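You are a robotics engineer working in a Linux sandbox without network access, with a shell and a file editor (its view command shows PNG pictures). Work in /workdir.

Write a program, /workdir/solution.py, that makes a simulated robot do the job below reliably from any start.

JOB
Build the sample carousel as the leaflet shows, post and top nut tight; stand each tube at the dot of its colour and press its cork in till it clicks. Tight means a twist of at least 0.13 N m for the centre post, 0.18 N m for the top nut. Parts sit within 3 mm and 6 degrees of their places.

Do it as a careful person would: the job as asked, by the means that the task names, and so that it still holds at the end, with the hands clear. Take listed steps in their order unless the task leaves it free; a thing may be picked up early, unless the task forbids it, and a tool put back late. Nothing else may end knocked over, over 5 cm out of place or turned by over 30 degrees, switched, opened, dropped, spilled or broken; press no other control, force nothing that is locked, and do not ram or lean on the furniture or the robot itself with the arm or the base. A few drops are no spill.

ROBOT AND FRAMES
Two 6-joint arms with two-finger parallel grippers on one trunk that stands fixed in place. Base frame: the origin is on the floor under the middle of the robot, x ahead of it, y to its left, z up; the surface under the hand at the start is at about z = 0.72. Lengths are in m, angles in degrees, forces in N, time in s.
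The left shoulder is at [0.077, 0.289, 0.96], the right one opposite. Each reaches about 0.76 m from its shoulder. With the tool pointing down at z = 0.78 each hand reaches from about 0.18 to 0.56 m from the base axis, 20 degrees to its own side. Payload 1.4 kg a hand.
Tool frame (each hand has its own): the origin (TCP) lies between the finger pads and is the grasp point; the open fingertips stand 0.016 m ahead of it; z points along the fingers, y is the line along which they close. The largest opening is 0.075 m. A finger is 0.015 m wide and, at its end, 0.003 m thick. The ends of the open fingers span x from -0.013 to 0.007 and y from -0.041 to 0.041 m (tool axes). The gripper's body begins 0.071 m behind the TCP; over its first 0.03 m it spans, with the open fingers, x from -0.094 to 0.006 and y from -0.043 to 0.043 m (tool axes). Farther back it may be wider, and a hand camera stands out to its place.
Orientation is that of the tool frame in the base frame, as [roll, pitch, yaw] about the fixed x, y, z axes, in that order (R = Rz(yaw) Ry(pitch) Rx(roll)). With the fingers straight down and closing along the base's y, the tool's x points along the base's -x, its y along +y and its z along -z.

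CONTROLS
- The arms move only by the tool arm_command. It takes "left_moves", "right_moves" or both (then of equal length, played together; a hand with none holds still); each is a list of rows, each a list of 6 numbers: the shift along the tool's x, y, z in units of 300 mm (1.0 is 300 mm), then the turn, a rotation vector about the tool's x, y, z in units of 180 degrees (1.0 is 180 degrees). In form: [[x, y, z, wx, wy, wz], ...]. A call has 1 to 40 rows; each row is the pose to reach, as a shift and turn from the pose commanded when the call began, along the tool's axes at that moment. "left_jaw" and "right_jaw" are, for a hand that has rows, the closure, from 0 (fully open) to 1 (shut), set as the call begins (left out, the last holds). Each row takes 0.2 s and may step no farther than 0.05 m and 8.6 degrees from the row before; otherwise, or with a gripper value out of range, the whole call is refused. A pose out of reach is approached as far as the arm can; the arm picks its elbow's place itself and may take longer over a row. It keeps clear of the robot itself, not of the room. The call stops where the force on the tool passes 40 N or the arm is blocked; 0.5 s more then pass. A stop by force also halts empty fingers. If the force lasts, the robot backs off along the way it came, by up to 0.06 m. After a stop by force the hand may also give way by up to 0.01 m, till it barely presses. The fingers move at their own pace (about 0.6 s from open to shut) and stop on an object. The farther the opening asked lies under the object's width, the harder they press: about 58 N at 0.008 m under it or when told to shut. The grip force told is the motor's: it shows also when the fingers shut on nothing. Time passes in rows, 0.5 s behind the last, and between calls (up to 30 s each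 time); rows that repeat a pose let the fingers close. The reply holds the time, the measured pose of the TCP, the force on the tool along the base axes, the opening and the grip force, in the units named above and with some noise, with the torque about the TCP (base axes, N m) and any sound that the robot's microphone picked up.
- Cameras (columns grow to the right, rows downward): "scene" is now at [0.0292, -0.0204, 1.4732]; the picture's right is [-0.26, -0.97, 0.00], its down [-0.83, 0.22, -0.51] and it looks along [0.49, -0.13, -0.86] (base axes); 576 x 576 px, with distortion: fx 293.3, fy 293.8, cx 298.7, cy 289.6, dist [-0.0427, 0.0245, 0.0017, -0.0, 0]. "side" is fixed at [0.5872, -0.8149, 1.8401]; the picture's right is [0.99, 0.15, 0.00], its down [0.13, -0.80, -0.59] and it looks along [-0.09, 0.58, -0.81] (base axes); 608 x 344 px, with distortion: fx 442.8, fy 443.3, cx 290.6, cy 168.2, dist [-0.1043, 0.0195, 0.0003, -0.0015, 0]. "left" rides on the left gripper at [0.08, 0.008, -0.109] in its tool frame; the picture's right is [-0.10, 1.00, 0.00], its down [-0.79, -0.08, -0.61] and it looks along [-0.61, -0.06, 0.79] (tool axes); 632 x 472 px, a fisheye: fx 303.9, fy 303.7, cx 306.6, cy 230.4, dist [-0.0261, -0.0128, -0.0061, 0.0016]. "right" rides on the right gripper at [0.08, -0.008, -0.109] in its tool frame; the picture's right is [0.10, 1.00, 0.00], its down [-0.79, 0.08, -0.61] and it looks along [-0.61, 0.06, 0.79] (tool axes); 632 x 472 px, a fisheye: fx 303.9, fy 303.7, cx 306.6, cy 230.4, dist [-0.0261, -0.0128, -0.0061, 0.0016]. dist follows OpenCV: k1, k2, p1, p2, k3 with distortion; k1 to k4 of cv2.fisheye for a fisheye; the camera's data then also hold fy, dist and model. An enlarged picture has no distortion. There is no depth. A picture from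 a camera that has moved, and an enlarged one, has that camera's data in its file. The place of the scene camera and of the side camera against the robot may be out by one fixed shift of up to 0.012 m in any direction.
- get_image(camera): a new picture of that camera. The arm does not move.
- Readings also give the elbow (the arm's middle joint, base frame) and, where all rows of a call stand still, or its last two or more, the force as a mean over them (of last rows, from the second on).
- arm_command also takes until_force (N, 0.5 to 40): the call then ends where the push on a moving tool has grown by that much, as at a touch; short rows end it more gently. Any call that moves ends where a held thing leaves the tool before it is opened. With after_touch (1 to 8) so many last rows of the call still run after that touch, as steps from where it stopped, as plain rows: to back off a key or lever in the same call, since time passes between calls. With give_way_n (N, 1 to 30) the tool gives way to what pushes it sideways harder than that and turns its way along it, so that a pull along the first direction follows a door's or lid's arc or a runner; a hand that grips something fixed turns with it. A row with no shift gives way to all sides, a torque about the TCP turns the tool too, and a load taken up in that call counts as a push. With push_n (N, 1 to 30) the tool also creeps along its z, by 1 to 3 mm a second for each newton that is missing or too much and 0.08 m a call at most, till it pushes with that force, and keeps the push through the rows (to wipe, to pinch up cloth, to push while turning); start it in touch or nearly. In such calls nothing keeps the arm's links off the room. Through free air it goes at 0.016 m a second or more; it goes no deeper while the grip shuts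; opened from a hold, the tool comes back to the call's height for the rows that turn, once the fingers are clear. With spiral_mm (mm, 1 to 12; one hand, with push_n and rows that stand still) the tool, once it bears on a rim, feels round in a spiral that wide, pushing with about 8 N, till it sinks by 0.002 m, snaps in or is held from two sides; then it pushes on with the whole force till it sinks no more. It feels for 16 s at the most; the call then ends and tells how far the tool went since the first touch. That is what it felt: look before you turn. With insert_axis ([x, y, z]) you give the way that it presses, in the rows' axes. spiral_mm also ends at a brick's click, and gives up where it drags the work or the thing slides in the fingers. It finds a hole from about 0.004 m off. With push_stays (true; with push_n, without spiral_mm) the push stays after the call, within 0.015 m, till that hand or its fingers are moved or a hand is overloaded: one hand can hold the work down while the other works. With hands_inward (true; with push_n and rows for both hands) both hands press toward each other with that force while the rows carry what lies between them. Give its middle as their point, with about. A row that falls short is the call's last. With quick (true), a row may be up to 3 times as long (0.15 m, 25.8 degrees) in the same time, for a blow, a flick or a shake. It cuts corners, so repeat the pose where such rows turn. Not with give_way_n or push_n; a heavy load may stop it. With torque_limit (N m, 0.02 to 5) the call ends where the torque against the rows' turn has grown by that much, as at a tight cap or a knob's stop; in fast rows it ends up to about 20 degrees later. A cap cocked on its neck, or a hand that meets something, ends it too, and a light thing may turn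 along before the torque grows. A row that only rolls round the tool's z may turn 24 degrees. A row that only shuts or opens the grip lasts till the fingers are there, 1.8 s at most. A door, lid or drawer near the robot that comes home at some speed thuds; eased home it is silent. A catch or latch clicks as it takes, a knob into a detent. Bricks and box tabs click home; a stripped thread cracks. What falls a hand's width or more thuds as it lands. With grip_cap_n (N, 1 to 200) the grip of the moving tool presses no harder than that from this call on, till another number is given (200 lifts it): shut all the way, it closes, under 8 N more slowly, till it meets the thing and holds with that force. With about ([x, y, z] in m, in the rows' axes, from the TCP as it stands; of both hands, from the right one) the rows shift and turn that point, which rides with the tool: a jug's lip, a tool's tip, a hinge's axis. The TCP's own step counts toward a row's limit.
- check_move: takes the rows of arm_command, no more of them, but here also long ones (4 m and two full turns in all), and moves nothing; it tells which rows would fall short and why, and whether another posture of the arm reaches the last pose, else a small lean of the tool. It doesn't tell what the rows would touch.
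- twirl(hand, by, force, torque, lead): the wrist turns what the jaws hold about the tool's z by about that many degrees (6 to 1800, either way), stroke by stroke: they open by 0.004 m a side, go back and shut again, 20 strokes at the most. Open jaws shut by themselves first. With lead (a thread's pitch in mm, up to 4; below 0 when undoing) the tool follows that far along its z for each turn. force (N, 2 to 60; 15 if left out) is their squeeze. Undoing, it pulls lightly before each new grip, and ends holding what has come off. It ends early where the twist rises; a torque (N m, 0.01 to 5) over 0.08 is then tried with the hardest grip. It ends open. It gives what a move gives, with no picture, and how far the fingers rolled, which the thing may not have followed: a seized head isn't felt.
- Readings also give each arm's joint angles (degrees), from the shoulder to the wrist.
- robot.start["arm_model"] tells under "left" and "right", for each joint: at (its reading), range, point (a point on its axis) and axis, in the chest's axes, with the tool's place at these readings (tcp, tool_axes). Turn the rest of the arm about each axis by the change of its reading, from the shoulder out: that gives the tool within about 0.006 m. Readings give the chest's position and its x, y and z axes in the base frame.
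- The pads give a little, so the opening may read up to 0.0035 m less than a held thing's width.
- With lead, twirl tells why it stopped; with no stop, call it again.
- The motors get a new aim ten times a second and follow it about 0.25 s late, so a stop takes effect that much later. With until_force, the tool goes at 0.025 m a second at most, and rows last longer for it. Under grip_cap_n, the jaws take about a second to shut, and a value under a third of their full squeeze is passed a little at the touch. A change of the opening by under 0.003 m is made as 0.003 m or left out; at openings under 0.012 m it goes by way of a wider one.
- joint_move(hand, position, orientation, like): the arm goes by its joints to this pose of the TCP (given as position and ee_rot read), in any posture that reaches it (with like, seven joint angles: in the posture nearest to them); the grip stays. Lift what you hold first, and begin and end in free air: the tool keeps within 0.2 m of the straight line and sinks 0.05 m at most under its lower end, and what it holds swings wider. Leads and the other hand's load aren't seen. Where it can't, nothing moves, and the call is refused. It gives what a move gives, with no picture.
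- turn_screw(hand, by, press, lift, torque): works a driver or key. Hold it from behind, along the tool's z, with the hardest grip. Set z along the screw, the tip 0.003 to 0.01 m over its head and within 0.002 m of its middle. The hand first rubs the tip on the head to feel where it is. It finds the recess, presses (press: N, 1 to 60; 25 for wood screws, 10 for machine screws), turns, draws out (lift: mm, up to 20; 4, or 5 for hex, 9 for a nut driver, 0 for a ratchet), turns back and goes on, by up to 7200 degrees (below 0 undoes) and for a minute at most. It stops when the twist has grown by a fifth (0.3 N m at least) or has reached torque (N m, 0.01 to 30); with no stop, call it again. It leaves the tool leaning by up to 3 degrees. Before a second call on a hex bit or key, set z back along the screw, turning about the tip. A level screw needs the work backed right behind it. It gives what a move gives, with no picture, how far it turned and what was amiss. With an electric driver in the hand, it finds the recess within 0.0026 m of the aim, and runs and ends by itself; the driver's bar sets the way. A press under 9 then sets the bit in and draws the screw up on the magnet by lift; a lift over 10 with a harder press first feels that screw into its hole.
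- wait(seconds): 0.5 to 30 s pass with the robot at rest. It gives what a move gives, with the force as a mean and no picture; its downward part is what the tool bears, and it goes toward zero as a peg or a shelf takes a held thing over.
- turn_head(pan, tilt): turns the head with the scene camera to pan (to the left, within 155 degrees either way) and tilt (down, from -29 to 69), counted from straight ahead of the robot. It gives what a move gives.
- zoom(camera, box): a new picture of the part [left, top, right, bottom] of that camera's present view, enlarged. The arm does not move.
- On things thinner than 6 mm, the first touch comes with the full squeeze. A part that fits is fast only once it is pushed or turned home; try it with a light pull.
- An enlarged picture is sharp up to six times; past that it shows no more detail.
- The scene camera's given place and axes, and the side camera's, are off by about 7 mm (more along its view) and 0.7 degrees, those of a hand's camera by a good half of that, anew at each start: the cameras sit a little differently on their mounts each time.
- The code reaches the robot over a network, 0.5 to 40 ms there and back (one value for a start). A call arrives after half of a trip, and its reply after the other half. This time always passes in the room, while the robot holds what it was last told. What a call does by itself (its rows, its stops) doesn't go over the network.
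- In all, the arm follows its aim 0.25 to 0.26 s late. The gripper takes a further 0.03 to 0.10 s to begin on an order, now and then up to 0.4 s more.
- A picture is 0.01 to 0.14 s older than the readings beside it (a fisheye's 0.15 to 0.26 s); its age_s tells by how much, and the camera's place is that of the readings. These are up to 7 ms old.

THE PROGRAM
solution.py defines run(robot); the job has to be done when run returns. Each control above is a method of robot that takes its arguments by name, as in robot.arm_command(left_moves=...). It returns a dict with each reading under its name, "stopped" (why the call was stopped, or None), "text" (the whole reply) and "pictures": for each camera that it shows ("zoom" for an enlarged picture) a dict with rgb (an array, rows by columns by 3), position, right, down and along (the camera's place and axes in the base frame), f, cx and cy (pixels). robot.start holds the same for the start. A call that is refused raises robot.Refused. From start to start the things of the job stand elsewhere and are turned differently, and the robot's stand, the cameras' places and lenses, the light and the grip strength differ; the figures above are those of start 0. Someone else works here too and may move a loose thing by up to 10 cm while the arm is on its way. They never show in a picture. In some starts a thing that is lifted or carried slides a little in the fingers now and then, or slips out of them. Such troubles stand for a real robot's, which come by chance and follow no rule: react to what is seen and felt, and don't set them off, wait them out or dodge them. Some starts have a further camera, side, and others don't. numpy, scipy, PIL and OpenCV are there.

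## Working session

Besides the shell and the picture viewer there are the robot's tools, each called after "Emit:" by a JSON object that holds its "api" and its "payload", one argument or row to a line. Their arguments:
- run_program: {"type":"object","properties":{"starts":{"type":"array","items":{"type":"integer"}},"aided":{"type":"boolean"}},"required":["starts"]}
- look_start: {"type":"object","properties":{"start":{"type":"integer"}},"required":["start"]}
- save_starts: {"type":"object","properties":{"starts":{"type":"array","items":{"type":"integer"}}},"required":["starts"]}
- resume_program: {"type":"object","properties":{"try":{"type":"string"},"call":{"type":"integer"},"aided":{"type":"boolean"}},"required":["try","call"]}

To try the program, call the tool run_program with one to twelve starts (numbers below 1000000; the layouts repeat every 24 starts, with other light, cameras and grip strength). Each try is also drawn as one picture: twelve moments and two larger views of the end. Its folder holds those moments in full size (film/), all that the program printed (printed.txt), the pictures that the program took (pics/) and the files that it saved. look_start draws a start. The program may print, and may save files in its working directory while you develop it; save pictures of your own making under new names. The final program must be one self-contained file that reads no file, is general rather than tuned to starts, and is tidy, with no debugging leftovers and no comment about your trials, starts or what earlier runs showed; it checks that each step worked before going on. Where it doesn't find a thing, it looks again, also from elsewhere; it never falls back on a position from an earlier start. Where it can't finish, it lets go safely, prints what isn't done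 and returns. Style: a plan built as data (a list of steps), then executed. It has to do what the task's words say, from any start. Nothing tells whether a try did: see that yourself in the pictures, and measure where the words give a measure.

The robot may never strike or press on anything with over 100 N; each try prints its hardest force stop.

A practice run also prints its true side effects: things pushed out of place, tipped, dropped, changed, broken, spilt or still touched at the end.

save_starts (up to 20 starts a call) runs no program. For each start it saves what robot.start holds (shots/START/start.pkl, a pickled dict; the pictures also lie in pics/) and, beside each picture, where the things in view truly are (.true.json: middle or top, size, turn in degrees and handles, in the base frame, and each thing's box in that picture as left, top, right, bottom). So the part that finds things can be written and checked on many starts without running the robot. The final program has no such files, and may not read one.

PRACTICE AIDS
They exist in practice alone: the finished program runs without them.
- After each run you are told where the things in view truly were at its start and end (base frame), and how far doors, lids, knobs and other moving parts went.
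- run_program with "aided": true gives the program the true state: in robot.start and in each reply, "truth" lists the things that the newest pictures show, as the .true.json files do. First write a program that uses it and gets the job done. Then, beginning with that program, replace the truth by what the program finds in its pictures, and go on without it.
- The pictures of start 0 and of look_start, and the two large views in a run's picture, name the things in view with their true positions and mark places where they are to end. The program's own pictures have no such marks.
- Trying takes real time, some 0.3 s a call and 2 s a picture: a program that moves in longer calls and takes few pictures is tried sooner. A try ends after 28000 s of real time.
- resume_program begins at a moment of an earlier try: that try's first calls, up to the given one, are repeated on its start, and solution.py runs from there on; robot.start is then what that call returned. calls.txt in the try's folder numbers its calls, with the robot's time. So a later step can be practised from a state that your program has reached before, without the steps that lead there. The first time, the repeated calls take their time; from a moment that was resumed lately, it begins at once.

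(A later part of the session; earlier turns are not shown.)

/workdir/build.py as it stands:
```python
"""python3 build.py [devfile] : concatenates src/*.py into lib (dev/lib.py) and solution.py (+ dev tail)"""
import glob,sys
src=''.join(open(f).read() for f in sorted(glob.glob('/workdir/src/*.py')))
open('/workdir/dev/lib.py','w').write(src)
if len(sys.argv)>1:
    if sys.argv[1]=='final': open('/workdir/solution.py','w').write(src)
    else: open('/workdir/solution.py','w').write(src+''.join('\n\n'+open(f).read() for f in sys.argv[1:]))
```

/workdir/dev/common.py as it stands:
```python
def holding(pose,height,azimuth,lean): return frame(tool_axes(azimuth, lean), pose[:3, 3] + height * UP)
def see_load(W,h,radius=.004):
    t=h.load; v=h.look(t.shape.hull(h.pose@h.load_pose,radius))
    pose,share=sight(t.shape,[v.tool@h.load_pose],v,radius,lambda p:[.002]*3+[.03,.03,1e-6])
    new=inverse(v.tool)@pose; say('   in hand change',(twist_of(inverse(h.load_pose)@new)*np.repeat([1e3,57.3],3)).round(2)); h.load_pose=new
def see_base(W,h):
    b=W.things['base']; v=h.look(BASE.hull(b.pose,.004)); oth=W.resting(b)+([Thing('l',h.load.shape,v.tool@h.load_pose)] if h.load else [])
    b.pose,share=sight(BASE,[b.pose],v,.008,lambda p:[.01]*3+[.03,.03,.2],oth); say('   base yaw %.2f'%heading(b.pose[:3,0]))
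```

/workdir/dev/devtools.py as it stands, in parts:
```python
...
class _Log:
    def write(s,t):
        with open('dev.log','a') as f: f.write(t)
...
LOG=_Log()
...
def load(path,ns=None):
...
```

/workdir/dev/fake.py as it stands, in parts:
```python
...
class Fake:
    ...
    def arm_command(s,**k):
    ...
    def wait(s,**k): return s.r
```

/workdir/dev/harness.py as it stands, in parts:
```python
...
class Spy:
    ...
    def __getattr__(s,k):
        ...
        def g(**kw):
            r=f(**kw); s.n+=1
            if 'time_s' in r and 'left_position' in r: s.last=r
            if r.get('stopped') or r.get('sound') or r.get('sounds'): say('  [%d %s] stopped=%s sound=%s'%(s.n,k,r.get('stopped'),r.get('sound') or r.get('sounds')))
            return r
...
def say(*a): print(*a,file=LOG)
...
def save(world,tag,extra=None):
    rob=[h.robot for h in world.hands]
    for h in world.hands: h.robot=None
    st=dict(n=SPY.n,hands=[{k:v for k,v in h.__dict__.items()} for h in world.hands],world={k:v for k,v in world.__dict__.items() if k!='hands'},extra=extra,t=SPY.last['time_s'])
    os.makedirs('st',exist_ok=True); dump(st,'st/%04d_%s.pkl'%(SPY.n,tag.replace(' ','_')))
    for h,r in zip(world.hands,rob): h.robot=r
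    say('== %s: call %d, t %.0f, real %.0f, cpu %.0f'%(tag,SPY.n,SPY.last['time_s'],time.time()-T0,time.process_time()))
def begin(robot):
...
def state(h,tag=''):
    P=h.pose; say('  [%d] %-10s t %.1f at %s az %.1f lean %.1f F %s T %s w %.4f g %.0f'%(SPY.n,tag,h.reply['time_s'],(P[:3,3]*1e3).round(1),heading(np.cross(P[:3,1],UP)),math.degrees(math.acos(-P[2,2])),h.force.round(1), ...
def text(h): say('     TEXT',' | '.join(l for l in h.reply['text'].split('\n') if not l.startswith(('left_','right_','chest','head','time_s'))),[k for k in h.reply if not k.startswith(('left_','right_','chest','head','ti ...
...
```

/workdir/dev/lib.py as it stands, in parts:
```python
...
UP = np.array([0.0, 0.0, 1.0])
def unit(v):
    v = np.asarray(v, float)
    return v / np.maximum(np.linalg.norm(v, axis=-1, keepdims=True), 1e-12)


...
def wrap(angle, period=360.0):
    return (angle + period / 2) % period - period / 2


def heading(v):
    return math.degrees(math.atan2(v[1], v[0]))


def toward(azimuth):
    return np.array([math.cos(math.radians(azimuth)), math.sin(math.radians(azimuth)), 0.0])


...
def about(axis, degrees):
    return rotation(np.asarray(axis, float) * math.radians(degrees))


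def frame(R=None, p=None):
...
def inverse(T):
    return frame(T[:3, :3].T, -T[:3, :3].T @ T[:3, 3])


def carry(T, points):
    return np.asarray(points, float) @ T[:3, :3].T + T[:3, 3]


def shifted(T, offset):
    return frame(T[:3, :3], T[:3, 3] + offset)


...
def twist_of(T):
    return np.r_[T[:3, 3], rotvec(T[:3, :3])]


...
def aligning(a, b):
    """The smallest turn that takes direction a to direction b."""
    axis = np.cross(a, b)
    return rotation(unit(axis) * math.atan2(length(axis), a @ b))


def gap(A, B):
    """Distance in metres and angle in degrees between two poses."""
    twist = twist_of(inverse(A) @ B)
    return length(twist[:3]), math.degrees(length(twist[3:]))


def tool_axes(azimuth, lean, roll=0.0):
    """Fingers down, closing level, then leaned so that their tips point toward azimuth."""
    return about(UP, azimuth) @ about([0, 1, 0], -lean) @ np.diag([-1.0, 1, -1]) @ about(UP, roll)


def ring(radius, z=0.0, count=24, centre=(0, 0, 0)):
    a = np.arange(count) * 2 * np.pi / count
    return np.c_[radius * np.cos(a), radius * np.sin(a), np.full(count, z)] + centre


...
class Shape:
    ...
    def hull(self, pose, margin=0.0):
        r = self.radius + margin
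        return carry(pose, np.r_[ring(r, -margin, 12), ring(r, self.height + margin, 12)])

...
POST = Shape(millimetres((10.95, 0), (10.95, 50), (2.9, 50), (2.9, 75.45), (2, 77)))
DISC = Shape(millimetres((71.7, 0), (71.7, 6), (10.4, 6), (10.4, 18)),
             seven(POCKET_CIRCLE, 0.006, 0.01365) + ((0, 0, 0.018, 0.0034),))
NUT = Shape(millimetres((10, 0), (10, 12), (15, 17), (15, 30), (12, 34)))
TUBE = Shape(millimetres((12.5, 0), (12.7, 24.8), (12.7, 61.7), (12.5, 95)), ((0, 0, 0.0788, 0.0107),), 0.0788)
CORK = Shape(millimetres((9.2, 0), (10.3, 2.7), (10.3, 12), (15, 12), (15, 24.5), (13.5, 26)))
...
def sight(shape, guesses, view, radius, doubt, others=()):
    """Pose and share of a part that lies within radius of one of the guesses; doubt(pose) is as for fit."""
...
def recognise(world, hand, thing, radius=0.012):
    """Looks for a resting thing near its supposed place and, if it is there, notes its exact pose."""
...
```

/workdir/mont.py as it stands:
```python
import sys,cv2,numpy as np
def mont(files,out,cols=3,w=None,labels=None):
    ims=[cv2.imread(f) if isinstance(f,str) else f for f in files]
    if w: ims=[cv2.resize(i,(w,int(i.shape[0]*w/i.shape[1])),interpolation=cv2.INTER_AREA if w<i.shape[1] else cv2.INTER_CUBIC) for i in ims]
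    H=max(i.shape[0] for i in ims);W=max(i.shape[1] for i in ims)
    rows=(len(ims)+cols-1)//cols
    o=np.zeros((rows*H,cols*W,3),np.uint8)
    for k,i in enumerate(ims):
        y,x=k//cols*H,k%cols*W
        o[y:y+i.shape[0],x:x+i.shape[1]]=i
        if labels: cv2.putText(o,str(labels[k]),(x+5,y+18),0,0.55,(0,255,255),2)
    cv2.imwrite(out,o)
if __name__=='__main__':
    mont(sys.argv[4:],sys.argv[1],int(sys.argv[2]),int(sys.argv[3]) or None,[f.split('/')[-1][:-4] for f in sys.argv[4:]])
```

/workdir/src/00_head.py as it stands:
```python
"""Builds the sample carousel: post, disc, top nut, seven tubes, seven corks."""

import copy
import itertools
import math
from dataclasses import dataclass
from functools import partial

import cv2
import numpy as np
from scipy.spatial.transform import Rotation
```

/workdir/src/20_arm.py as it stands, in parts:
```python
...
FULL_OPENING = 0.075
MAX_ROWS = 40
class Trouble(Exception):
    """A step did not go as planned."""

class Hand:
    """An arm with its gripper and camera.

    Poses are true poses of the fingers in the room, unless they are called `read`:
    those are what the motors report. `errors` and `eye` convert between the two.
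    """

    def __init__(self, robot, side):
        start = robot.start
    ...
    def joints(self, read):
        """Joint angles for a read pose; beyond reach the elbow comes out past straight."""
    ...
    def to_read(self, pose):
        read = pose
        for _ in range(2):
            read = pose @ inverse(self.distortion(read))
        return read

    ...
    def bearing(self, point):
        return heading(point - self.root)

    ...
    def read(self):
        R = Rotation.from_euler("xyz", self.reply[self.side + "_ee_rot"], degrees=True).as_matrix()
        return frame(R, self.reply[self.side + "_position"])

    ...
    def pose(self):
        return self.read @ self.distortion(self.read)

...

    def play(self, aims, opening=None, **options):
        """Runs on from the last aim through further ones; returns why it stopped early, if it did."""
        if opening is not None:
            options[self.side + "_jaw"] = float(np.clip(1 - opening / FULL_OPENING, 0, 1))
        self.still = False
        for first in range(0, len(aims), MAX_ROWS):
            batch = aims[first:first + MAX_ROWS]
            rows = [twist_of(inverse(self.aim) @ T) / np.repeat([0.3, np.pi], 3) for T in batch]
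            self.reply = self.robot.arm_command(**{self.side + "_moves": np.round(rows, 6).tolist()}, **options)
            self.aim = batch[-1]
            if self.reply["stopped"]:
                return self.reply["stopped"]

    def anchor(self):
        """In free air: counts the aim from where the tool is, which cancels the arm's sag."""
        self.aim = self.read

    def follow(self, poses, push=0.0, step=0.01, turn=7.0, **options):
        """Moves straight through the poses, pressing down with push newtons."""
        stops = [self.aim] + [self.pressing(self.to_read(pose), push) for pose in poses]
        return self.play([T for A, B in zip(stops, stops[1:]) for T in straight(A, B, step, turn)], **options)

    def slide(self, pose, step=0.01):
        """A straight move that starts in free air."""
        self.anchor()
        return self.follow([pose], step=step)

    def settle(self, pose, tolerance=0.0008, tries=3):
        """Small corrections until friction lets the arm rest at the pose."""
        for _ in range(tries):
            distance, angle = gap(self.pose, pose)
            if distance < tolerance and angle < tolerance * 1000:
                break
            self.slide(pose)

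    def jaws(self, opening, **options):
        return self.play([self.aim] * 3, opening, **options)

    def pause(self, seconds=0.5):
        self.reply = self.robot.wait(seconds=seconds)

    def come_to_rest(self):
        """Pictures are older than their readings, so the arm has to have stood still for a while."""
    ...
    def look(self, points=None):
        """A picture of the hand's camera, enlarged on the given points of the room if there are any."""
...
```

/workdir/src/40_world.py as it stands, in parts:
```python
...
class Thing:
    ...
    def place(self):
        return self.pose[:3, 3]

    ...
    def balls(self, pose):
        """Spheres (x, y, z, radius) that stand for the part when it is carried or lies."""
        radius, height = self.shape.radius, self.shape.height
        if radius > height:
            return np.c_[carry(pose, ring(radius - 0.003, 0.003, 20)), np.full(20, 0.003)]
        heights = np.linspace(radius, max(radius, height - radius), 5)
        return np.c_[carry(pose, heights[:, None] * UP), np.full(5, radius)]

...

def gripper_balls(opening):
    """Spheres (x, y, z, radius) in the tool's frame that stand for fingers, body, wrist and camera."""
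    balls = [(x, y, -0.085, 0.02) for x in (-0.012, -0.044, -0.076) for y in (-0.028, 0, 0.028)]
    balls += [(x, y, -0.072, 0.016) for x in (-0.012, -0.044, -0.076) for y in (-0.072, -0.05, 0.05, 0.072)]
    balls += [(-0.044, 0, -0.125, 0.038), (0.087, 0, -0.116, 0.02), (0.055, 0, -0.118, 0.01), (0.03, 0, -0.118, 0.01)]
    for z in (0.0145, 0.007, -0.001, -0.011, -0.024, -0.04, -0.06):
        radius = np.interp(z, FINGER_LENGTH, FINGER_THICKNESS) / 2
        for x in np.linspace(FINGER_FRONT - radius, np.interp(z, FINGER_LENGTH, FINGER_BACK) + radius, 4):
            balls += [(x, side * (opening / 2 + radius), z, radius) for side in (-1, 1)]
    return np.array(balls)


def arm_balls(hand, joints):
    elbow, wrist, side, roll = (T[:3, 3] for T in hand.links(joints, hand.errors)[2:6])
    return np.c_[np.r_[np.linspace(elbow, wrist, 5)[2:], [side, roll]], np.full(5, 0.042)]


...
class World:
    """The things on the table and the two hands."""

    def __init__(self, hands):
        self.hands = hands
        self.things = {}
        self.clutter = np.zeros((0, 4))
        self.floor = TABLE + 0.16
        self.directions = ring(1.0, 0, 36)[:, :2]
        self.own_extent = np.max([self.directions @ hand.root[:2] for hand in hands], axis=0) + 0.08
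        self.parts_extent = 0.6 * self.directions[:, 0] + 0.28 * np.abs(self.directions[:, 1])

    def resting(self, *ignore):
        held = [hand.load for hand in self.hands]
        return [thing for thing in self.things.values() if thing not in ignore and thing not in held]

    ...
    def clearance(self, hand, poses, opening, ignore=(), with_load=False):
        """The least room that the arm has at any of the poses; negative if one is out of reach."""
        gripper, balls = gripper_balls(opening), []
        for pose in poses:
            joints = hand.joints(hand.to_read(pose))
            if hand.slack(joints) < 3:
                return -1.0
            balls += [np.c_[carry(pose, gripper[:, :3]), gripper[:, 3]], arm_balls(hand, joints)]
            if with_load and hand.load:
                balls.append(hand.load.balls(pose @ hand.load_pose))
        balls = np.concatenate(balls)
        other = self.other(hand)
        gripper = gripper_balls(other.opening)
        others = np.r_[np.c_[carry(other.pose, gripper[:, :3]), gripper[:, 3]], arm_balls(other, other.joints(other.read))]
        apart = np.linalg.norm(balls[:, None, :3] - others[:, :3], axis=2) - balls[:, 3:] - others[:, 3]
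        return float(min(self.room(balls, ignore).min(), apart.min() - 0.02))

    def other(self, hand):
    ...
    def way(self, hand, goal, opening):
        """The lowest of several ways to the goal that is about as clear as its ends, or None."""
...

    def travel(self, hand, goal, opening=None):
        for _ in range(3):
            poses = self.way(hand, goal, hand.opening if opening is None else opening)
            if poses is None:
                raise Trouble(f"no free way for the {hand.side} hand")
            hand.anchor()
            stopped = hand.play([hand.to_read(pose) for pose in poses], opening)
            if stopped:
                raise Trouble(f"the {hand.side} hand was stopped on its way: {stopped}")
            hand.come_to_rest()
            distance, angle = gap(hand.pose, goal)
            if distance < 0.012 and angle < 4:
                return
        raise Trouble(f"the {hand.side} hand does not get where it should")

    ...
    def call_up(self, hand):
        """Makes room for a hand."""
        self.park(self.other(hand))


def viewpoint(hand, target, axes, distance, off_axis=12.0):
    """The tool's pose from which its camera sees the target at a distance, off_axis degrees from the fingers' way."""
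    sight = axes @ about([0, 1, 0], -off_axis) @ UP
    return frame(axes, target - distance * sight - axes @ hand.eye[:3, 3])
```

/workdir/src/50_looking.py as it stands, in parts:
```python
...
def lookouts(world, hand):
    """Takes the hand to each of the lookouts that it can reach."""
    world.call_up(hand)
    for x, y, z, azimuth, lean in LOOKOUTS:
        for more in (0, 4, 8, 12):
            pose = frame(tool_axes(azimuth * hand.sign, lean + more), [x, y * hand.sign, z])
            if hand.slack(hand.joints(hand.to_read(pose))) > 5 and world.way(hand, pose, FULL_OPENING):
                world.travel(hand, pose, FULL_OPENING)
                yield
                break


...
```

```bash
cd /workdir; grep -v 'fit \|== str' runs/017_start15/dev.log | cut -c1-150
```

```text
[-1000, -1000, 45, 47, 48, 48, 48, 48, 48, 46, 44, 48, 48, 48, 48, -1000, -1000]
  [220] [-0.3  0.  33.3] t 287.1 at [512.9 -41.5 794.1] az 69.9 lean 19.9 F [ 2.7  2.4 -1. ] T [-0.02  0.01  0.  ] w 0.0211 g 47
  [221] [ 1.3  1.2 23. ] t 289.8 at [511.6 -42.3 783.7] az 69.8 lean 19.3 F [0.8 0.8 4.1] T [-0.12 -0.06  0.01] w 0.0211 g 47
  [222] [ 1.3  0.6 23.5] t 291.1 at [511.5 -41.7 784.2] az 69.9 lean 19.3 F [1.1 0.7 1.3] T [ 0.02 -0.06 -0.02] w 0.0211 g 47
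  [223] [ 2.2 -0.2 22.3] t 295.6 at [510.5 -42.4 783. ] az -29.8 lean 19.0 F [-2.6 -1.7  0.7] T [0.03 0.02 0.02] w 0.0210 g 47
  [225] open       t 297.7 at [512.3 -42.3 784.9] az -30.1 lean 19.0 F [-2.8 -2.1 -0. ] T [-0.04  0.    0.02] w 0.0319 g 0
   base yaw -178.82
   POST [ 0.2  0.2 23.4]
  [234] turn       t 311.6 at [510.8 -43.2 785.6] az 50.3 lean 19.8 F [-4.  -2.   3.4] T [0.01 0.01 0.06] w 0.0217 g 10
  [235] turn       t 313.7 at [510.8 -43.8 785.4] az 10.1 lean 19.4 F [-2.3 -0.8  1.7] T [ 0.   -0.07  0.06] w 0.0217 g 10
  [236] turn       t 315.9 at [510.8 -43.6 785.1] az -29.8 lean 18.9 F [-7.7 -4.3  2. ] T [ 0.07 -0.06  0.03] w 0.0217 g 10
   base yaw -178.88
   POST [ 0.1  0.2 23.1]
  [247] turn       t 331.4 at [511.4 -44.6 782.8] az 50.2 lean 19.5 F [5.6 2.9 2.4] T [-0.06  0.06  0.07] w 0.0215 g 11
  [248] turn       t 333.5 at [509.6 -42.8 782.4] az 10.2 lean 19.5 F [7.4 3.7 0.4] T [-0.05  0.14  0.08] w 0.0215 g 11
  [249] turn       t 335.8 at [510.7 -43.4 781.8] az -30.0 lean 19.4 F [-5.  -3.2  1.1] T [ 0.17 -0.05  0.07] w 0.0215 g 10
   base yaw -178.82
   POST [ 0.1  0.2 22.7]
  [260] turn       t 351.4 at [511.9 -43.  781. ] az 49.9 lean 19.6 F [6.2 2.2 1.1] T [-0.02  0.12  0.05] w 0.0215 g 17
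  [261] turn       t 353.6 at [511.3 -43.9 780.1] az 10.0 lean 19.7 F [5.2 3.7 0.4] T [-0.11  0.06  0.06] w 0.0215 g 17
  [262] turn       t 355.7 at [510.6 -42.  780.2] az -30.0 lean 19.4 F [6.1 3.2 1.6] T [0.11 0.07 0.05] w 0.0215 g 17
   base yaw -178.80
   POST [ 0.   0.2 22.4]
  [273] turn       t 371.3 at [512.3 -43.8 780.2] az 50.2 lean 19.7 F [1.9 1.  0.9] T [-0.07 -0.08  0.06] w 0.0216 g 17
  [274] turn       t 373.7 at [511.4 -42.6 780.1] az 10.4 lean 19.2 F [ 7.6  3.4 -0.1] T [0.03 0.15 0.07] w 0.0215 g 17
  [275] turn       t 375.8 at [510.6 -42.3 780. ] az -29.9 lean 18.9 F [-2.3 -0.9 -0.7] T [0.06 0.14 0.08] w 0.0215 g 17
   base yaw -178.81
   POST [ 0.1  0.2 22. ]
  [286] turn       t 391.4 at [512.3 -44.2 781.6] az 50.0 lean 19.7 F [-2.7 -0.9  2.5] T [-0.1  -0.06  0.04] w 0.0215 g 11
  [287] turn       t 393.6 at [512.1 -44.9 781.2] az 10.4 lean 19.5 F [-4.9 -1.2  0.4] T [-0.1  -0.07  0.07] w 0.0215 g 11
  [288] turn       t 395.7 at [511.9 -44.1 780.8] az -29.9 lean 18.9 F [-7.7 -4.5  1.3] T [ 0.14 -0.09  0.04] w 0.0215 g 11
   base yaw -178.85
   POST [ 0.   0.2 21.8]
  [299] turn       t 411.5 at [511.4 -43.1 779.8] az 50.2 lean 19.3 F [7.5 4.2 0.2] T [-0.01  0.12  0.07] w 0.0215 g 17
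  [300] turn       t 413.6 at [511.5 -44.8 779.1] az 10.2 lean 19.3 F [-1.6 -0.7  0.6] T [0.01 0.04 0.01] w 0.0215 g 17
  [301] turn       t 415.7 at [510.6 -43.  778.6] az -29.7 lean 18.5 F [-5.5 -2.8 -0.5] T [ 0.22 -0.15  0.05] w 0.0215 g 17
   base yaw -178.89
   POST [ 0.1  0.1 21.4]
  [312] turn       t 431.3 at [512.1 -45.1 780.2] az 50.3 lean 19.8 F [-1.  -0.8  2.6] T [-0.06 -0.16  0.06] w 0.0215 g 17
  [313] turn       t 433.4 at [511.7 -44.9 780.4] az 10.0 lean 19.7 F [5.2 2.4 0.4] T [-0.06  0.03  0.08] w 0.0215 g 17
  [314] turn       t 435.6 at [510.9 -43.4 780.2] az -30.1 lean 19.4 F [-3.3 -1.7  0.1] T [-0.01  0.13  0.04] w 0.0215 g 18
   base yaw -178.87
   POST [ 0.1  0.2 21.1]
  [325] turn       t 451.4 at [511.5 -43.1 779.1] az 49.9 lean 19.7 F [7.  2.5 0.7] T [0.02 0.07 0.06] w 0.0216 g 13
  [326] turn       t 453.6 at [510.9 -43.  778.8] az 9.8 lean 19.7 F [5.5 3.9 0.3] T [0.01 0.15 0.07] w 0.0215 g 12
  [327] turn       t 455.7 at [511.2 -43.6 778. ] az -29.8 lean 19.7 F [-4. -2.  1.] T [ 0.1  -0.08  0.09] w 0.0215 g 11
   base yaw -178.99
   POST [ 0.1  0.2 20.8]
  [338] turn       t 471.3 at [513.7 -42.9 778.7] az 51.1 lean 19.9 F [2.3 1.1 2.4] T [-0.01  0.    0.22] w 0.0215 g 18
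  [339] turn       t 473.4 at [511.1 -44.1 778.3] az 11.0 lean 19.1 F [2.6 1.5 0.9] T [0.07 0.01 0.22] w 0.0216 g 17
  [340] turn       t 475.6 at [508.7 -43.6 777.3] az -29.2 lean 18.6 F [-4.6 -3.9  1.2] T [ 0.15 -0.06  0.17] w 0.0216 g 16
   base yaw -178.72
   POST [ 0.6 -0.4 20.6]
== snug: call 345, t 479, real 348, cpu 4
```

```bash
cd /workdir; tail -n 5 runs/017_start15/dev.log | cut -c1-150; cat > dev/exp.py <<'E'
def run(robot):
    W,_=begin(robot)
    try:
        h=W.hands[1]; t=W.things['post']; b=W.things['base']; lean=20; az0=h.bearing(b.place)
        def G(d): return holding(b.pose,.02+.042,az0+d,lean)
        h.anchor(); h.follow([G(d) for d in range(-53,41,7)]+[G(40)]); b.pose=b.pose@frame(about(UP,-39)); see_base(W,h); recognise(W,h,t)
        h.settle(G(40)); h.anchor(); h.jaws(0,grip_cap_n=200); state(h,'grip')
        h.follow([G(40)],15,.005); h.pause(); state(h,'push'); see_base(W,h); save(W,'pushed')
        for d in (38,36,34,32,30,26,22,18,10):
            h.follow([G(d)],15); h.pause(); state(h,'turn %d'%d)
            if d in (34,30,18,10): see_base(W,h)
        text(h)
        h.follow([G(10)],30,.005); h.pause(); state(h,'push')
        for d in (6,2,-2,-6,-10,-20):
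            h.follow([G(d)],30); h.pause(); state(h,'turn %d'%d)
        see_base(W,h); text(h)
        h.follow([G(-20)],0,.005); h.jaws(.032); state(h); see_base(W,h); recognise(W,h,t); say('   POST',((inverse(b.pose)@t.pose)[:3,3]*1e3).round(1))
    except Exception: traceback.print_exc(file=LOG); print('EXC')
E
echo /workdir/runs/017_start15/st/0345_snug.pkl > dev/resume.txt; python3 build.py dev/harness.py dev/common.py dev/exp.py
```

```text
  [344] fit BASE share 0.22 at [ 0.5121 -0.044   0.7192] tilt [-0.5  0.2]
   base yaw -178.72
  [345] fit POST share 0.98 at [ 0.5113 -0.0436  0.7399] tilt [-0.1 -0.2]
   POST [ 0.6 -0.4 20.6]
== snug: call 345, t 479, real 348, cpu 4
```

Emit:
{"api": "resume_program", "payload": {
  "try": "017_start15",
  "call": 345
}}

```text
start 15: the program ran to its end; ended at 540 s after 57 calls; force stops 0; side effects: none; picture: runs/018_start15/film.png
truly, at the start (base frame, m): carousel base middle [0.525, -0.05, 0.736], turned -90.0 degrees; tube disc middle [0.516, -0.366, 0.729], turned -75.0 degrees; mint tube middle [0.579, 0.155, 0.771], turned -95.0 degrees; chamomile tube middle [0.41, 0.116, 0.767], turned 153.0 degrees; hibiscus tube middle [0.584, 0.204, 0.771], turned -95.0 degrees; lavender tube middle [0.55, 0.378, 0.767], turned 152.0 degrees; marigold tube middle [0.523, 0.324, 0.767], turned 87.0 degrees; cornflower tube middle [0.575, 0.105, 0.771], turned -95.0 degrees; rose tube middle [0.521, 0.135, 0.771], turned -95.0 degrees; centre post middle [0.566, -0.207, 0.758], turned -77.0 degrees; top nut middle [0.504, -0.215, 0.737], turned -99.0 degrees; cork middle [0.447, 0.237, 0.733], turned -34.0 degrees; cork middle [0.448, 0.175, 0.733], turned -71.0 degrees; cork middle [0.397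, 0.042, 0.733], turned -179.0 degrees; cork middle [0.384, -0.05, 0.733], turned -154.0 degrees; cork middle [0.353, -0.129, 0.733], turned -79.0 degrees
truly, at the end (base frame, m): carousel base middle [0.565, -0.022, 0.738], turned -159.0 degrees; tube disc middle [0.516, -0.366, 0.729], turned -75.0 degrees; mint tube middle [0.579, 0.155, 0.771], turned -95.0 degrees; chamomile tube middle [0.41, 0.116, 0.767], turned 153.0 degrees; hibiscus tube middle [0.584, 0.204, 0.771], turned -95.0 degrees; lavender tube middle [0.55, 0.378, 0.767], turned 152.0 degrees; marigold tube middle [0.523, 0.324, 0.767], turned 87.0 degrees; cornflower tube middle [0.575, 0.105, 0.771], turned -95.0 degrees; rose tube middle [0.521, 0.135, 0.771], turned -95.0 degrees; centre post middle [0.564, -0.022, 0.78], turned -88.0 degrees; top nut middle [0.504, -0.215, 0.737], turned -99.0 degrees; cork middle [0.447, 0.237, 0.733], turned -34.0 degrees; cork middle [0.448, 0.175, 0.733], turned -71.0 degrees; cork middle [0.397, 0.042, 0.733], turned -179.0 degrees; cork middle [0.384, -0.05, 0.733], turned -154.0 degrees; cork middle [0.353, -0.129, 0.733], turned -79.0 degrees
```

```bash
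cd /workdir; cut -c1-150 runs/018_start15/dev.log
```

```text
  [348] fit BASE share 0.87 at [ 0.5119 -0.0445  0.7194] tilt [-0.1 -0.1]
   base yaw 142.00
  [349] fit POST share 0.96 at [ 0.5118 -0.0446  0.7398] tilt [-0.1 -0.2]
  [351] grip       t 487.5 at [511.6 -44.3 781.5] az 69.6 lean 20.2 F [2.7 1.2 0.8] T [-0.04  0.15  0.  ] w 0.0208 g 60
  [353] push       t 492.2 at [510.  -45.7 777.4] az 69.6 lean 19.8 F [-1.6 -0.5 14.5] T [ 0.06 -0.13 -0.03] w 0.0208 g 60
  [355] fit BASE share 0.87 at [ 0.51   -0.0462  0.7156] tilt [0.3 0.2]
   base yaw 142.00
== pushed: call 355, t 493, real 21, cpu 1
  [357] turn 38    t 495.1 at [509.7 -45.4 777.3] az 69.0 lean 20.2 F [ 2.3  0.9 15.6] T [-0.08  0.27  0.15] w 0.0208 g 60
  [359] turn 36    t 496.8 at [509.4 -45.2 777.2] az 67.7 lean 20.2 F [-1.2 -1.  14.5] T [ 0.01 -0.01  0.3 ] w 0.0208 g 61
  [361] turn 34    t 498.5 at [509.5 -45.4 777.2] az 66.4 lean 20.2 F [ 1.4  0.3 15.2] T [0.01 0.04 0.37] w 0.0208 g 60
  [363] fit BASE share 0.85 at [ 0.5097 -0.0461  0.7157] tilt [0.3 0.4]
   base yaw 141.80
  [365] turn 32    t 501.4 at [509.7 -45.8 777.1] az 64.5 lean 20.1 F [ 1.9  0.  14.9] T [-0.03  0.11  0.47] w 0.0208 g 60
  [367] turn 30    t 503.1 at [509.6 -45.7 776.9] az 63.1 lean 20.1 F [ 1.1 -0.2 15.1] T [-0.03  0.07  0.51] w 0.0208 g 60
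  [369] fit BASE share 0.83 at [ 0.5098 -0.0464  0.7157] tilt [0.3 0.3]
   base yaw 141.58
  [371] turn 26    t 506.0 at [509.3 -45.4 776.7] az 58.4 lean 20.0 F [ 2.1  0.2 15.6] T [0.02 0.18 0.46] w 0.0210 g 60
  [373] turn 22    t 507.7 at [509.9 -45.3 776.6] az 54.7 lean 20.2 F [ 2.2 -0.  14.7] T [-0.01  0.29  0.48] w 0.0208 g 60
  [375] turn 18    t 509.4 at [509.2 -45.3 776.2] az 49.4 lean 20.1 F [ 0.8  0.  14.9] T [0.03 0.01 0.26] w 0.0208 g 60
  [377] fit BASE share 0.87 at [ 0.5089 -0.0458  0.7154] tilt [0.3 0.3]
   base yaw 141.53
  [379] turn 10    t 512.5 at [508.7 -45.2 775.7] az 42.3 lean 20.3 F [ 0.7 -0.4 14.4] T [0.01 0.11 0.44] w 0.0208 g 60
  [381] fit BASE share 0.88 at [ 0.5087 -0.0456  0.7157] tilt [0.3 0.3]
   base yaw 141.41
     TEXT  []
  [383 wait] stopped=stopped (right hand): the arm was blocked; the commanded pose is now the measured one sound=None
  [383] push       t 518.3 at [510.6 -44.1 778.4] az 41.9 lean 20.8 F [-0.8 -0.7 26.9] T [-0.07  0.   -0.05] w 0.0208 g 61
  [385] turn 6     t 520.1 at [510.9 -44.  778.4] az 39.5 lean 20.8 F [-2.4 -1.7  3.2] T [ 0.13 -0.16  0.25] w 0.0208 g 59
  [387] turn 2     t 522.0 at [510.7 -43.3 778.4] az 35.5 lean 20.7 F [-2.4 -1.6  2.6] T [-0.04 -0.06  0.24] w 0.0208 g 60
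  [389] turn -2    t 523.8 at [510.6 -43.  778.4] az 31.8 lean 20.8 F [ 1.1 -0.2  3.2] T [-0.01  0.08  0.28] w 0.0208 g 60
  [391] turn -6    t 525.5 at [511.2 -43.6 778.5] az 27.7 lean 20.7 F [-1.6 -0.9  2.9] T [-0.09 -0.08  0.24] w 0.0208 g 60
  [393] turn -10   t 527.2 at [511.5 -43.6 778.5] az 23.6 lean 20.8 F [ 0.1 -0.3  2.8] T [-0.12  0.04  0.26] w 0.0208 g 60
  [395] turn -20   t 529.1 at [512.  -43.  778.4] az 14.0 lean 20.8 F [2.5 1.2 3.1] T [-0.13  0.12  0.26] w 0.0208 g 60
  [397] fit BASE share 0.23 at [ 0.5124 -0.0428  0.7185] tilt [0.2 0.2]
   base yaw 141.62
     TEXT stops so far: 1 ['stops so far']
  [399]            t 538.8 at [553.9 -14.8 889.4] az 13.0 lean 39.4 F [ 2.1  1.2 -2.1] T [-0.06  0.07  0.02] w 0.0319 g 0
  [401] fit BASE share 0.21 at [ 0.506  -0.0487  0.7166] tilt [ 0.7 -0.7]
   base yaw 142.39
  [402] fit POST share 0.18 at [ 0.5212 -0.0353  0.7402] tilt [-0.1 -0.2]
   POST [-1.7 -6.8 23.2]
```

```bash
cd /workdir
python3 - <<'E'
p='src/20_arm.py'; s=open(p).read()
a=s.index('    def play('); b=s.index('    def anchor(')
s=s[:a]+'''    def take(self, reply):
        """Notes a reply. After a stop the robot aims at where the tool is."""
        self.reply = reply
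        if reply["stopped"]:
            self.anchor()
            raise Stopped(f"the {self.side} hand: {reply['stopped']}")

    def play(self, aims, opening=None, **options):
        """Runs on from the last aim through further ones."""
        if opening is not None:
            options[self.side + "_jaw"] = float(np.clip(1 - opening / FULL_OPENING, 0, 1))
        self.still = False
        for first in range(0, len(aims), MAX_ROWS):
            batch = aims[first:first + MAX_ROWS]
            rows = [twist_of(inverse(self.aim) @ T) / np.repeat([0.3, np.pi], 3) for T in batch]
            self.aim = batch[-1]
            self.take(self.robot.arm_command(**{self.side + "_moves": np.round(rows, 6).tolist()}, **options))

'''+s[b:]
s=s.replace("        return self.play([T for A","        self.play([T for A").replace("        return self.follow([pose], step=step)","        self.follow([pose], step=step)").replace("        return self.play([self.aim] * 3","        self.play([self.aim] * 3")
s=s.replace("        self.reply = self.robot.wait(seconds=seconds)","        self.take(self.robot.wait(seconds=seconds))")
s=s.replace('''class Hand:''','''class Stopped(Trouble):
    """The robot ended a move early."""


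class Hand:''')
open(p,'w').write(s)

p='src/40_world.py'; s=open(p).read()
s=s.replace('''            stopped = hand.play([hand.to_read(pose) for pose in poses], opening)
            if stopped:
                raise Trouble(f"the {hand.side} hand was stopped on its way: {stopped}")
''','''            hand.play([hand.to_read(pose) for pose in poses], opening)
''')
s=s.replace('''        other = self.other(hand)
        gripper = gripper_balls(other.opening)
        others = np.r_[np.c_[carry(other.pose, gripper[:, :3]), gripper[:, 3]], arm_balls(other, other.joints(other.read))]
        apart = np.linalg.norm(balls[:, None, :3] - others[:, :3], axis=2) - balls[:, 3:] - others[:, 3]
        return float(min(self.room(balls, ignore).min(), apart.min() - 0.02))
''','''        others = self.parked_balls[self.other(hand)]
        apart = np.linalg.norm(balls[:, None, :3] - others[:, :3], axis=2) - balls[:, 3:] - others[:, 3]
        return float(min(self.room(balls, ignore).min(), apart.min() - 0.02))
''')
s=s.replace('''            balls += [np.c_[carry(pose, gripper[:, :3]), gripper[:, 3]], arm_balls(hand, joints)]
''','''            balls.append(arm_balls(hand, pose, joints, gripper))
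''')
s=s.replace('''def arm_balls(hand, joints):
    elbow, wrist, side, roll = (T[:3, 3] for T in hand.links(joints, hand.errors)[2:6])
    return np.c_[np.r_[np.linspace(elbow, wrist, 5)[2:], [side, roll]], np.full(5, 0.042)]
''','''def arm_balls(hand, pose, joints, gripper):
    elbow, wrist, side, roll = (T[:3, 3] for T in hand.links(joints, hand.errors)[2:6])
    links = np.c_[np.r_[np.linspace(elbow, wrist, 5)[2:], [side, roll]], np.full(5, 0.042)]
    return np.r_[links, np.c_[carry(pose, gripper[:, :3]), gripper[:, 3]]]


def parking(hand):
    return frame(tool_axes(-15 * hand.sign, 0), [0.22, hand.sign * 0.26, 0.98])
''')
s=s.replace('''    """The things on the table and the two hands."""''','''    """The things on the table and the two hands, of which one is parked while the other works."""''')
s=s.replace('''        self.things = {}
''','''        self.parked_balls = {hand: arm_balls(hand, parking(hand), hand.joints(parking(hand)), gripper_balls(FULL_OPENING))
                             for hand in hands}
        self.things = {}
''')
a=s.index('    def travel('); b=s.index('def viewpoint(')
s=s[:a]+'''    def move(self, hand, goal, opening=None):
        for _ in range(3):
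            poses = self.way(hand, goal, hand.opening if opening is None else opening)
            if poses is None:
                raise Trouble(f"no free way for the {hand.side} hand")
            hand.anchor()
            hand.play([hand.to_read(pose) for pose in poses], opening)
            hand.come_to_rest()
            distance, angle = gap(hand.pose, goal)
            if distance < 0.015 and angle < 4:
                return
        raise Trouble(f"the {hand.side} hand does not get where it should")

    def park(self, hand):
        if gap(hand.pose, parking(hand))[0] > 0.03:
            self.move(hand, parking(hand))

    def travel(self, hand, goal, opening=None):
        self.park(self.other(hand))
        self.move(hand, goal, opening)


'''+s[b:]
s=s.replace("def gripper_balls(opening):","@lru_cache\ndef gripper_balls(opening):")
open(p,'w').write(s)
p='src/00_head.py'; s=open(p).read()
s=s.replace("import partial","import lru_cache, partial"); open(p,'w').write(s)
p='src/50_looking.py'; s=open(p).read()
s=s.replace("                world.call_up(hand)\n","").replace("        world.call_up(hand)\n","").replace("    world.call_up(hand)\n","")
open(p,'w').write(s)
p='dev/harness.py'; s=open(p).read()
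s=s.replace("if k!='hands'},extra","if k not in ('hands','parked_balls')},extra")
s=s.replace("""if r.get('stopped') or r.get('sound') or r.get('sounds'): say('  [%d %s] stopped=%s sound=%s'%(s.n,k,r.get('stopped'),r.get('sound') or r.get('sounds')))""",
"""x={a:b for a,b in r.items() if not a.startswith(('left_','right_','chest','head','time_s','text','pictures','left joints','right joints','stops so')) and b}
            if x: say('  [%d %s] !! %s'%(s.n,k,x))""")
open(p,'w').write(s)
E
cat > src/60_handling.py <<'E'


# ---------------------------------------------------------------------------
# Taking a standing part, and putting it down
# ---------------------------------------------------------------------------

TURNS = np.arange(-120, 121, 10)
LEANS = (0, 8, 16, 24, 32, 40, 48, 56, 62, 68)


@dataclass(frozen=True)
class Grip:
    """A point of the pads, `ahead` of the TCP, meets the part's axis at `height`, where the part is `width` wide."""

    height: float
    ahead: float
    width: float
    force: float

    @property
    def opening(self):
        return self.width + 0.011

    def pose(self, place, azimuth, lean):
        axes = tool_axes(azimuth, lean)
        return frame(axes, place + self.height * UP - self.ahead * axes[:, 2])


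GRIPS = {POST: Grip(0.040, 0.002, 0.022, 40), DISC: Grip(0.015, 0.009, 0.021, 40), NUT: Grip(0.0235, 0.005, 0.030, 32),
         TUBE: Grip(0.083, 0.003, 0.025, 25), CORK: Grip(0.019, 0.005, 0.030, 40)}


def rise(shape):
    """How far over a grip the fingertips are well clear of the part."""
    return shape.height - GRIPS[shape].height + 0.03


def comfort(world, hand, thing, pose, lift=0.0):
    """A mark for a tool pose on a part, from the room around it and in the joints; -inf if it will not do."""
    poses = [pose, shifted(pose, (lift or rise(thing.shape)) * UP)]
    slack = min(hand.slack(hand.joints(hand.to_read(at))) for at in poses)
    room = world.clearance(hand, poses, GRIPS[thing.shape].opening, [thing]) if slack > 4 else 0.0
    return min(room, 0.012) * 1000 + min(slack, 15) / 2 if room > 0.003 else -math.inf


def best_grip(world, hand, thing, place, lean, lift=0.0):
    """Mark and azimuth of the best grip on a part that stands at a place."""
    grip, bearing = GRIPS[thing.shape], hand.bearing(place)
    return max((comfort(world, hand, thing, grip.pose(place, bearing + turn, lean), lift) - abs(turn) / 30, bearing + turn)
               for turn in TURNS)


def choose_grip(world, thing, target, lift):
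    """Hand, azimuth and lean for a grip that serves both where the part stands and at the target; or None."""
    options = []
    for hand, lean in itertools.product(world.hands, LEANS):
        if not options or lean < 20 + min(option[3] for option in options):
            mark, azimuth = best_grip(world, hand, thing, thing.place, lean)
            if mark > -math.inf:
                mark += best_grip(world, hand, thing, target, lean, lift)[0] - lean / 5
            if mark > -math.inf:
                options.append((mark, hand, azimuth, lean))
    return max(options, key=lambda option: option[0])[1:] if options else None


def load_pose(hand):
    return hand.pose @ hand.load_pose


def carrying(hand, foot, azimuth, axis=UP):
    """The tool's pose in which the load has its foot at a place and stands along an axis."""
    held = hand.load_pose[:3, 2]
    axes = tool_axes(azimuth, math.degrees(math.atan2(-held[0], -held[2])))
    axes = aligning(axes @ held, axis) @ axes
    return frame(axes, foot - axes @ hand.load_pose[:3, 3])


def see_load(hand):
    """Measures how the load sits in the fingers."""
    shape = hand.load.shape
    spin = 0.05 if shape is DISC else 1e-6
    view = hand.look(shape.hull(load_pose(hand), 0.005))
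    pose, share = sight(shape, [view.tool @ hand.load_pose], view, 0.005, lambda _: [0.002] * 3 + [0.03, 0.03, spin])
    if share < 0.5:
        raise Trouble(f"the {hand.load.kind} does not sit in the fingers as it should")
    hand.load_pose = inverse(view.tool) @ pose


def pick(world, hand, thing, azimuth, lean):
    grip, hover = GRIPS[thing.shape], rise(thing.shape) * UP
    world.travel(hand, shifted(grip.pose(thing.place, azimuth, lean), hover), grip.opening)
    if not recognise(world, hand, thing):
        raise Trouble(f"the {thing.kind} is not where it was")
    pose = grip.pose(thing.place, azimuth, lean)
    hand.anchor()
    hand.follow([shifted(pose, hover - 0.008 * UP), shifted(pose, 0.006 * UP)])
    hand.slide(pose, 0.003)
    hand.settle(pose, 0.0015)
    hand.jaws(0, grip_cap_n=grip.force)
    if not -0.004 < hand.opening - grip.width < 0.002:
        raise Trouble(f"the fingers missed the {thing.kind}")
    hand.load, hand.load_pose = thing, inverse(hand.pose) @ thing.pose
    hand.follow([shifted(pose, 0.04 * UP)])
    see_load(hand)


def let_go(world, hand):
    """Opens the fingers and takes them straight up off the part."""
    thing = hand.load
    thing.pose, hand.load = load_pose(hand), None
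    hand.jaws(GRIPS[thing.shape].opening)
    hand.slide(shifted(hand.pose, rise(thing.shape) * UP))
E
cat > src/70_assembly.py <<'E'


# ---------------------------------------------------------------------------
# Fitting the parts together
# ---------------------------------------------------------------------------

STUD_TOP, POST_SEAT, POCKET_FLOOR = 0.032, 0.0206, 0.012
DISC_SEAT = POST_SEAT + 0.05
PROBES = [np.zeros(3)] * 3 + list(ring(0.0012, 0, 6)) + list(ring(0.0024, 0, 9))


def see_part(world, hand, thing, doubt, radius=0.008):
    """Measures the pose of a part of the carousel."""
    view = hand.look(thing.shape.hull(thing.pose, radius / 2))
    others = world.resting(thing)
    if hand.load:
        others.append(Thing(hand.load.kind, hand.load.shape, view.tool @ hand.load_pose))
    pose, share = sight(thing.shape, [thing.pose], view, radius, lambda _: doubt, others)
    if share < 0.45:
        raise Trouble(f"the {thing.kind} is not where it was")
    return pose


def see_carousel(world, hand, name):
    """Measures the base or the disc; all that is built so far goes with it."""
    thing = world.things[name]
    change = see_part(world, hand, thing, [0.005] * 3 + [0.02, 0.02, 0.1]) @ inverse(thing.pose)
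    for other in world.resting():
        if other.placed:
            other.pose = change @ other.pose


def work_in(hand, seat, azimuth, height, passed, guide=None):
    """Lowers the load toward a height over its seat and feels about until its foot is below `passed`."""
    correction = np.zeros(3)
    for probe in PROBES:
        foot = carry(seat, height * UP + correction)
        axis = seat[:3, 2] if guide is None else unit(guide - foot)
        hand.follow([carrying(hand, foot, azimuth, axis)], 3, 0.004)
        offset = carry(inverse(seat), load_pose(hand)[:3, 3])
        if offset[2] < passed:
            return
        correction = ((correction + probe - offset) * [1, 1, 0]).clip(-0.005, 0.005)
    raise Trouble(f"the {hand.load.kind} does not go in")
E
cat > dev/common.py <<'E'
_follow=Hand.follow
def follow(self,poses,push=0.0,*a,**k):
    _follow(self,poses,push,*a,**k)
    if VERBOSE: state(self,'push %g'%push); say('        miss',((self.pose-poses[-1])[:3,3]*1e3).round(1))
Hand.follow=follow; VERBOSE=False
_see_load=see_load
def see_load(h):
    old=h.load_pose; _see_load(h); say('   in hand change',(twist_of(inverse(old)@h.load_pose)*np.repeat([1e3,57.3],3)).round(1))
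def rel(W,pose): 
    r=inverse(W.things['base'].pose)@pose; return '%s tilt %s yaw %.1f'%((r[:3,3]*1e3).round(1),(r[:2,2]*57.3).round(1),wrap(heading(r[:3,0]),360/7))
E
cat > dev/exp.py <<'E'
def run(robot):
    global VERBOSE
    W,_=begin(robot)
    try:
        h=W.hands[1]; t=W.things['post']; b=W.things['base']; d=W.things['disc']; t.placed=True
        b.pose=b.pose@frame(about(UP,-39)); h.slide(shifted(h.pose,.07*UP)); see_carousel(W,h,'base')
        t0=time.time(); seat=b.pose@frame(p=DISC_SEAT*UP)
        h,az,lean=choose_grip(W,d,seat[:3,3],.06); say(h.side,az,lean,time.time()-t0); VERBOSE=True
        pick(W,h,d,az,lean); save(W,'disc held')
        def azimuths():
            a0=h.bearing(b.place); y=heading((inverse(b.pose)@carrying(h,b.place,a0)@h.load_pose)[:3,0])
            return a0-wrap(y,360/7)+np.arange(-2,3)*360/7
        k=np.argmax([comfort(W,h,d,carrying(h,seat[:3,3],a),.06)-abs(a-h.bearing(b.place))/30 for a in azimuths()]); az=azimuths()[k]; say(k,az)
        W.travel(h,carrying(h,seat[:3,3]+.045*UP-.08*toward(az),az)); see_load(h); see_carousel(W,h,'base')
        seat=b.pose@frame(p=DISC_SEAT*UP); az=azimuths()[k]
        h.slide(carrying(h,seat[:3,3]+.042*UP,az)); h.slide(carrying(h,seat[:3,3]+.033*UP,az),.003); say(rel(W,load_pose(h)))
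        try: say('second look',rel(W,see_part(W,h,b,[.002]*3+[.005]*3)))
        except Trouble as e: say(e)
        h.anchor(); work_in(h,seat,az,.017,.022); say(rel(W,load_pose(h)))
        work_in(h,seat,az,0,.002); say(rel(W,load_pose(h)))
        h.follow([carrying(h,seat[:3,3],az)],0); let_go(W,h); d.placed=True
        h.slide(shifted(h.pose,.03*UP-.05*toward(az)))
        b.pose=see_part(W,h,b,[.005]*3+[.02,.02,.1]); d.pose=see_part(W,h,d,[.005]*3+[.02,.02,.1]); say('DISC',rel(W,d.pose)); save(W,'disc on')
    except Exception: traceback.print_exc(file=LOG); print('EXC')
E
python3 build.py dev/harness.py dev/common.py dev/exp.py
```

```text
(no output)
```

Emit:
{"api": "resume_program", "payload": {
  "try": "017_start15",
  "call": 345
}}

```text
start 15: the program ran to its end; ended at 497 s after 16 calls; force stops 0; side effects: sc disc is still touched; picture: runs/019_start15/film.png
truly, at the start (base frame, m): carousel base middle [0.525, -0.05, 0.736], turned -90.0 degrees; tube disc middle [0.516, -0.366, 0.729], turned -75.0 degrees; mint tube middle [0.579, 0.155, 0.771], turned -95.0 degrees; chamomile tube middle [0.41, 0.116, 0.767], turned 153.0 degrees; hibiscus tube middle [0.584, 0.204, 0.771], turned -95.0 degrees; lavender tube middle [0.55, 0.378, 0.767], turned 152.0 degrees; marigold tube middle [0.523, 0.324, 0.767], turned 87.0 degrees; cornflower tube middle [0.575, 0.105, 0.771], turned -95.0 degrees; rose tube middle [0.521, 0.135, 0.771], turned -95.0 degrees; centre post middle [0.566, -0.207, 0.758], turned -77.0 degrees; top nut middle [0.504, -0.215, 0.737], turned -99.0 degrees; cork middle [0.447, 0.237, 0.733], turned -34.0 degrees; cork middle [0.448, 0.175, 0.733], turned -71.0 degrees; cork middle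 [0.397, 0.042, 0.733], turned -179.0 degrees; cork middle [0.384, -0.05, 0.733], turned -154.0 degrees; cork middle [0.353, -0.129, 0.733], turned -79.0 degrees
truly, at the end (base frame, m): carousel base middle [0.524, -0.051, 0.736], turned -129.0 degrees; tube disc middle [0.463, -0.103, 0.844], turned -26.0 degrees; mint tube middle [0.579, 0.155, 0.771], turned -95.0 degrees; chamomile tube middle [0.41, 0.116, 0.767], turned 153.0 degrees; hibiscus tube middle [0.584, 0.204, 0.771], turned -95.0 degrees; lavender tube middle [0.55, 0.378, 0.767], turned 152.0 degrees; marigold tube middle [0.523, 0.324, 0.767], turned 87.0 degrees; cornflower tube middle [0.575, 0.105, 0.771], turned -95.0 degrees; rose tube middle [0.521, 0.135, 0.771], turned -95.0 degrees; centre post middle [0.524, -0.051, 0.779], turned -58.0 degrees; top nut middle [0.504, -0.215, 0.737], turned -99.0 degrees; cork middle [0.447, 0.237, 0.733], turned -34.0 degrees; cork middle [0.448, 0.175, 0.733], turned -71.0 degrees; cork middle [0.397, 0.042, 0.733], turned -179.0 degrees; cork middle [0.384, -0.05, 0.733], turned -154.0 degrees; cork middle [0.353, -0.129, 0.733], turned -79.0 degrees
EXC
```

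```bash
cd /workdir; cut -c1-150 runs/019_start15/dev.log; cd runs/019_start15; python3 ../../mont.py ../../v/a.png 4 400 ov/*
```

```text
  [348] fit BASE share 0.93 at [ 0.5118 -0.043   0.7198] tilt [-0.1  0.1]
right -7.25278214961606 16 0.7609884738922119
  [351] fit DISC share 0.86 at [ 0.51   -0.3579  0.7187] tilt [-0.   0.4]
  [352] push 0     t 487.9 at [ 510.6 -357.7  753.3] az -7.3 lean 16.8 F [-0.8  0.3  0. ] T [-0.01  0.02  0.03] w 0.0316 g 0
        miss [ 3.  -0.1  4.9]
  [353] push 0     t 489.2 at [ 506.7 -358.1  742.7] az -7.0 lean 15.7 F [-2.3  0.5 -0.3] T [-0.01 -0.02  0.01] w 0.0316 g 0
        miss [-0.9 -0.5  0.3]
  [355] push 0     t 492.0 at [ 503.1 -358.4  776. ] az -7.2 lean 14.8 F [-2.6  1.  -2.4] T [-0.01 -0.04 -0.02] w 0.0215 g 35
        miss [-4.5 -0.8 -6.4]
  [357] fit DISC share 0.89 at [ 0.5048 -0.3571  0.7512] tilt [1.2 0.4]
   in hand change [-0.4  0.2 -0.1 -0.1  0.  -0.1]
== disc held: call 357, t 493, real 25, cpu 2
2 41.847610836105844
  [360] fit DISC share 0.85 at [ 0.4529 -0.0974  0.8344] tilt [-0.2  0.3]
   in hand change [-0.1 -0.  -0.   0.1 -0.1  0. ]
  [361] fit BASE share 0.00 at [ 0.5118 -0.043   0.7198] tilt [-0.1  0.1]
Traceback (most recent call last):
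  File "solution.py", line 1472, in run
    W.travel(h,carrying(h,seat[:3,3]+.045*UP-.08*toward(az),az)); see_load(h); see_carousel(W,h,'base')
                                                                               ~~~~~~~~~~~~^^^^^^^^^^^^
  File "solution.py", line 1361, in see_carousel
    change = see_part(world, hand, thing, [0.005] * 3 + [0.02, 0.02, 0.1]) @ inverse(thing.pose)
             ~~~~~~~~^^^^^^^^^^^^^^^^^^^^^^^^^^^^^^^^^^^^^^^^^^^^^^^^^^^^^
  File "solution.py", line 1354, in see_part
    raise Trouble(f"the {thing.kind} is not where it was")
<run_path>.Trouble: the base is not where it was
```

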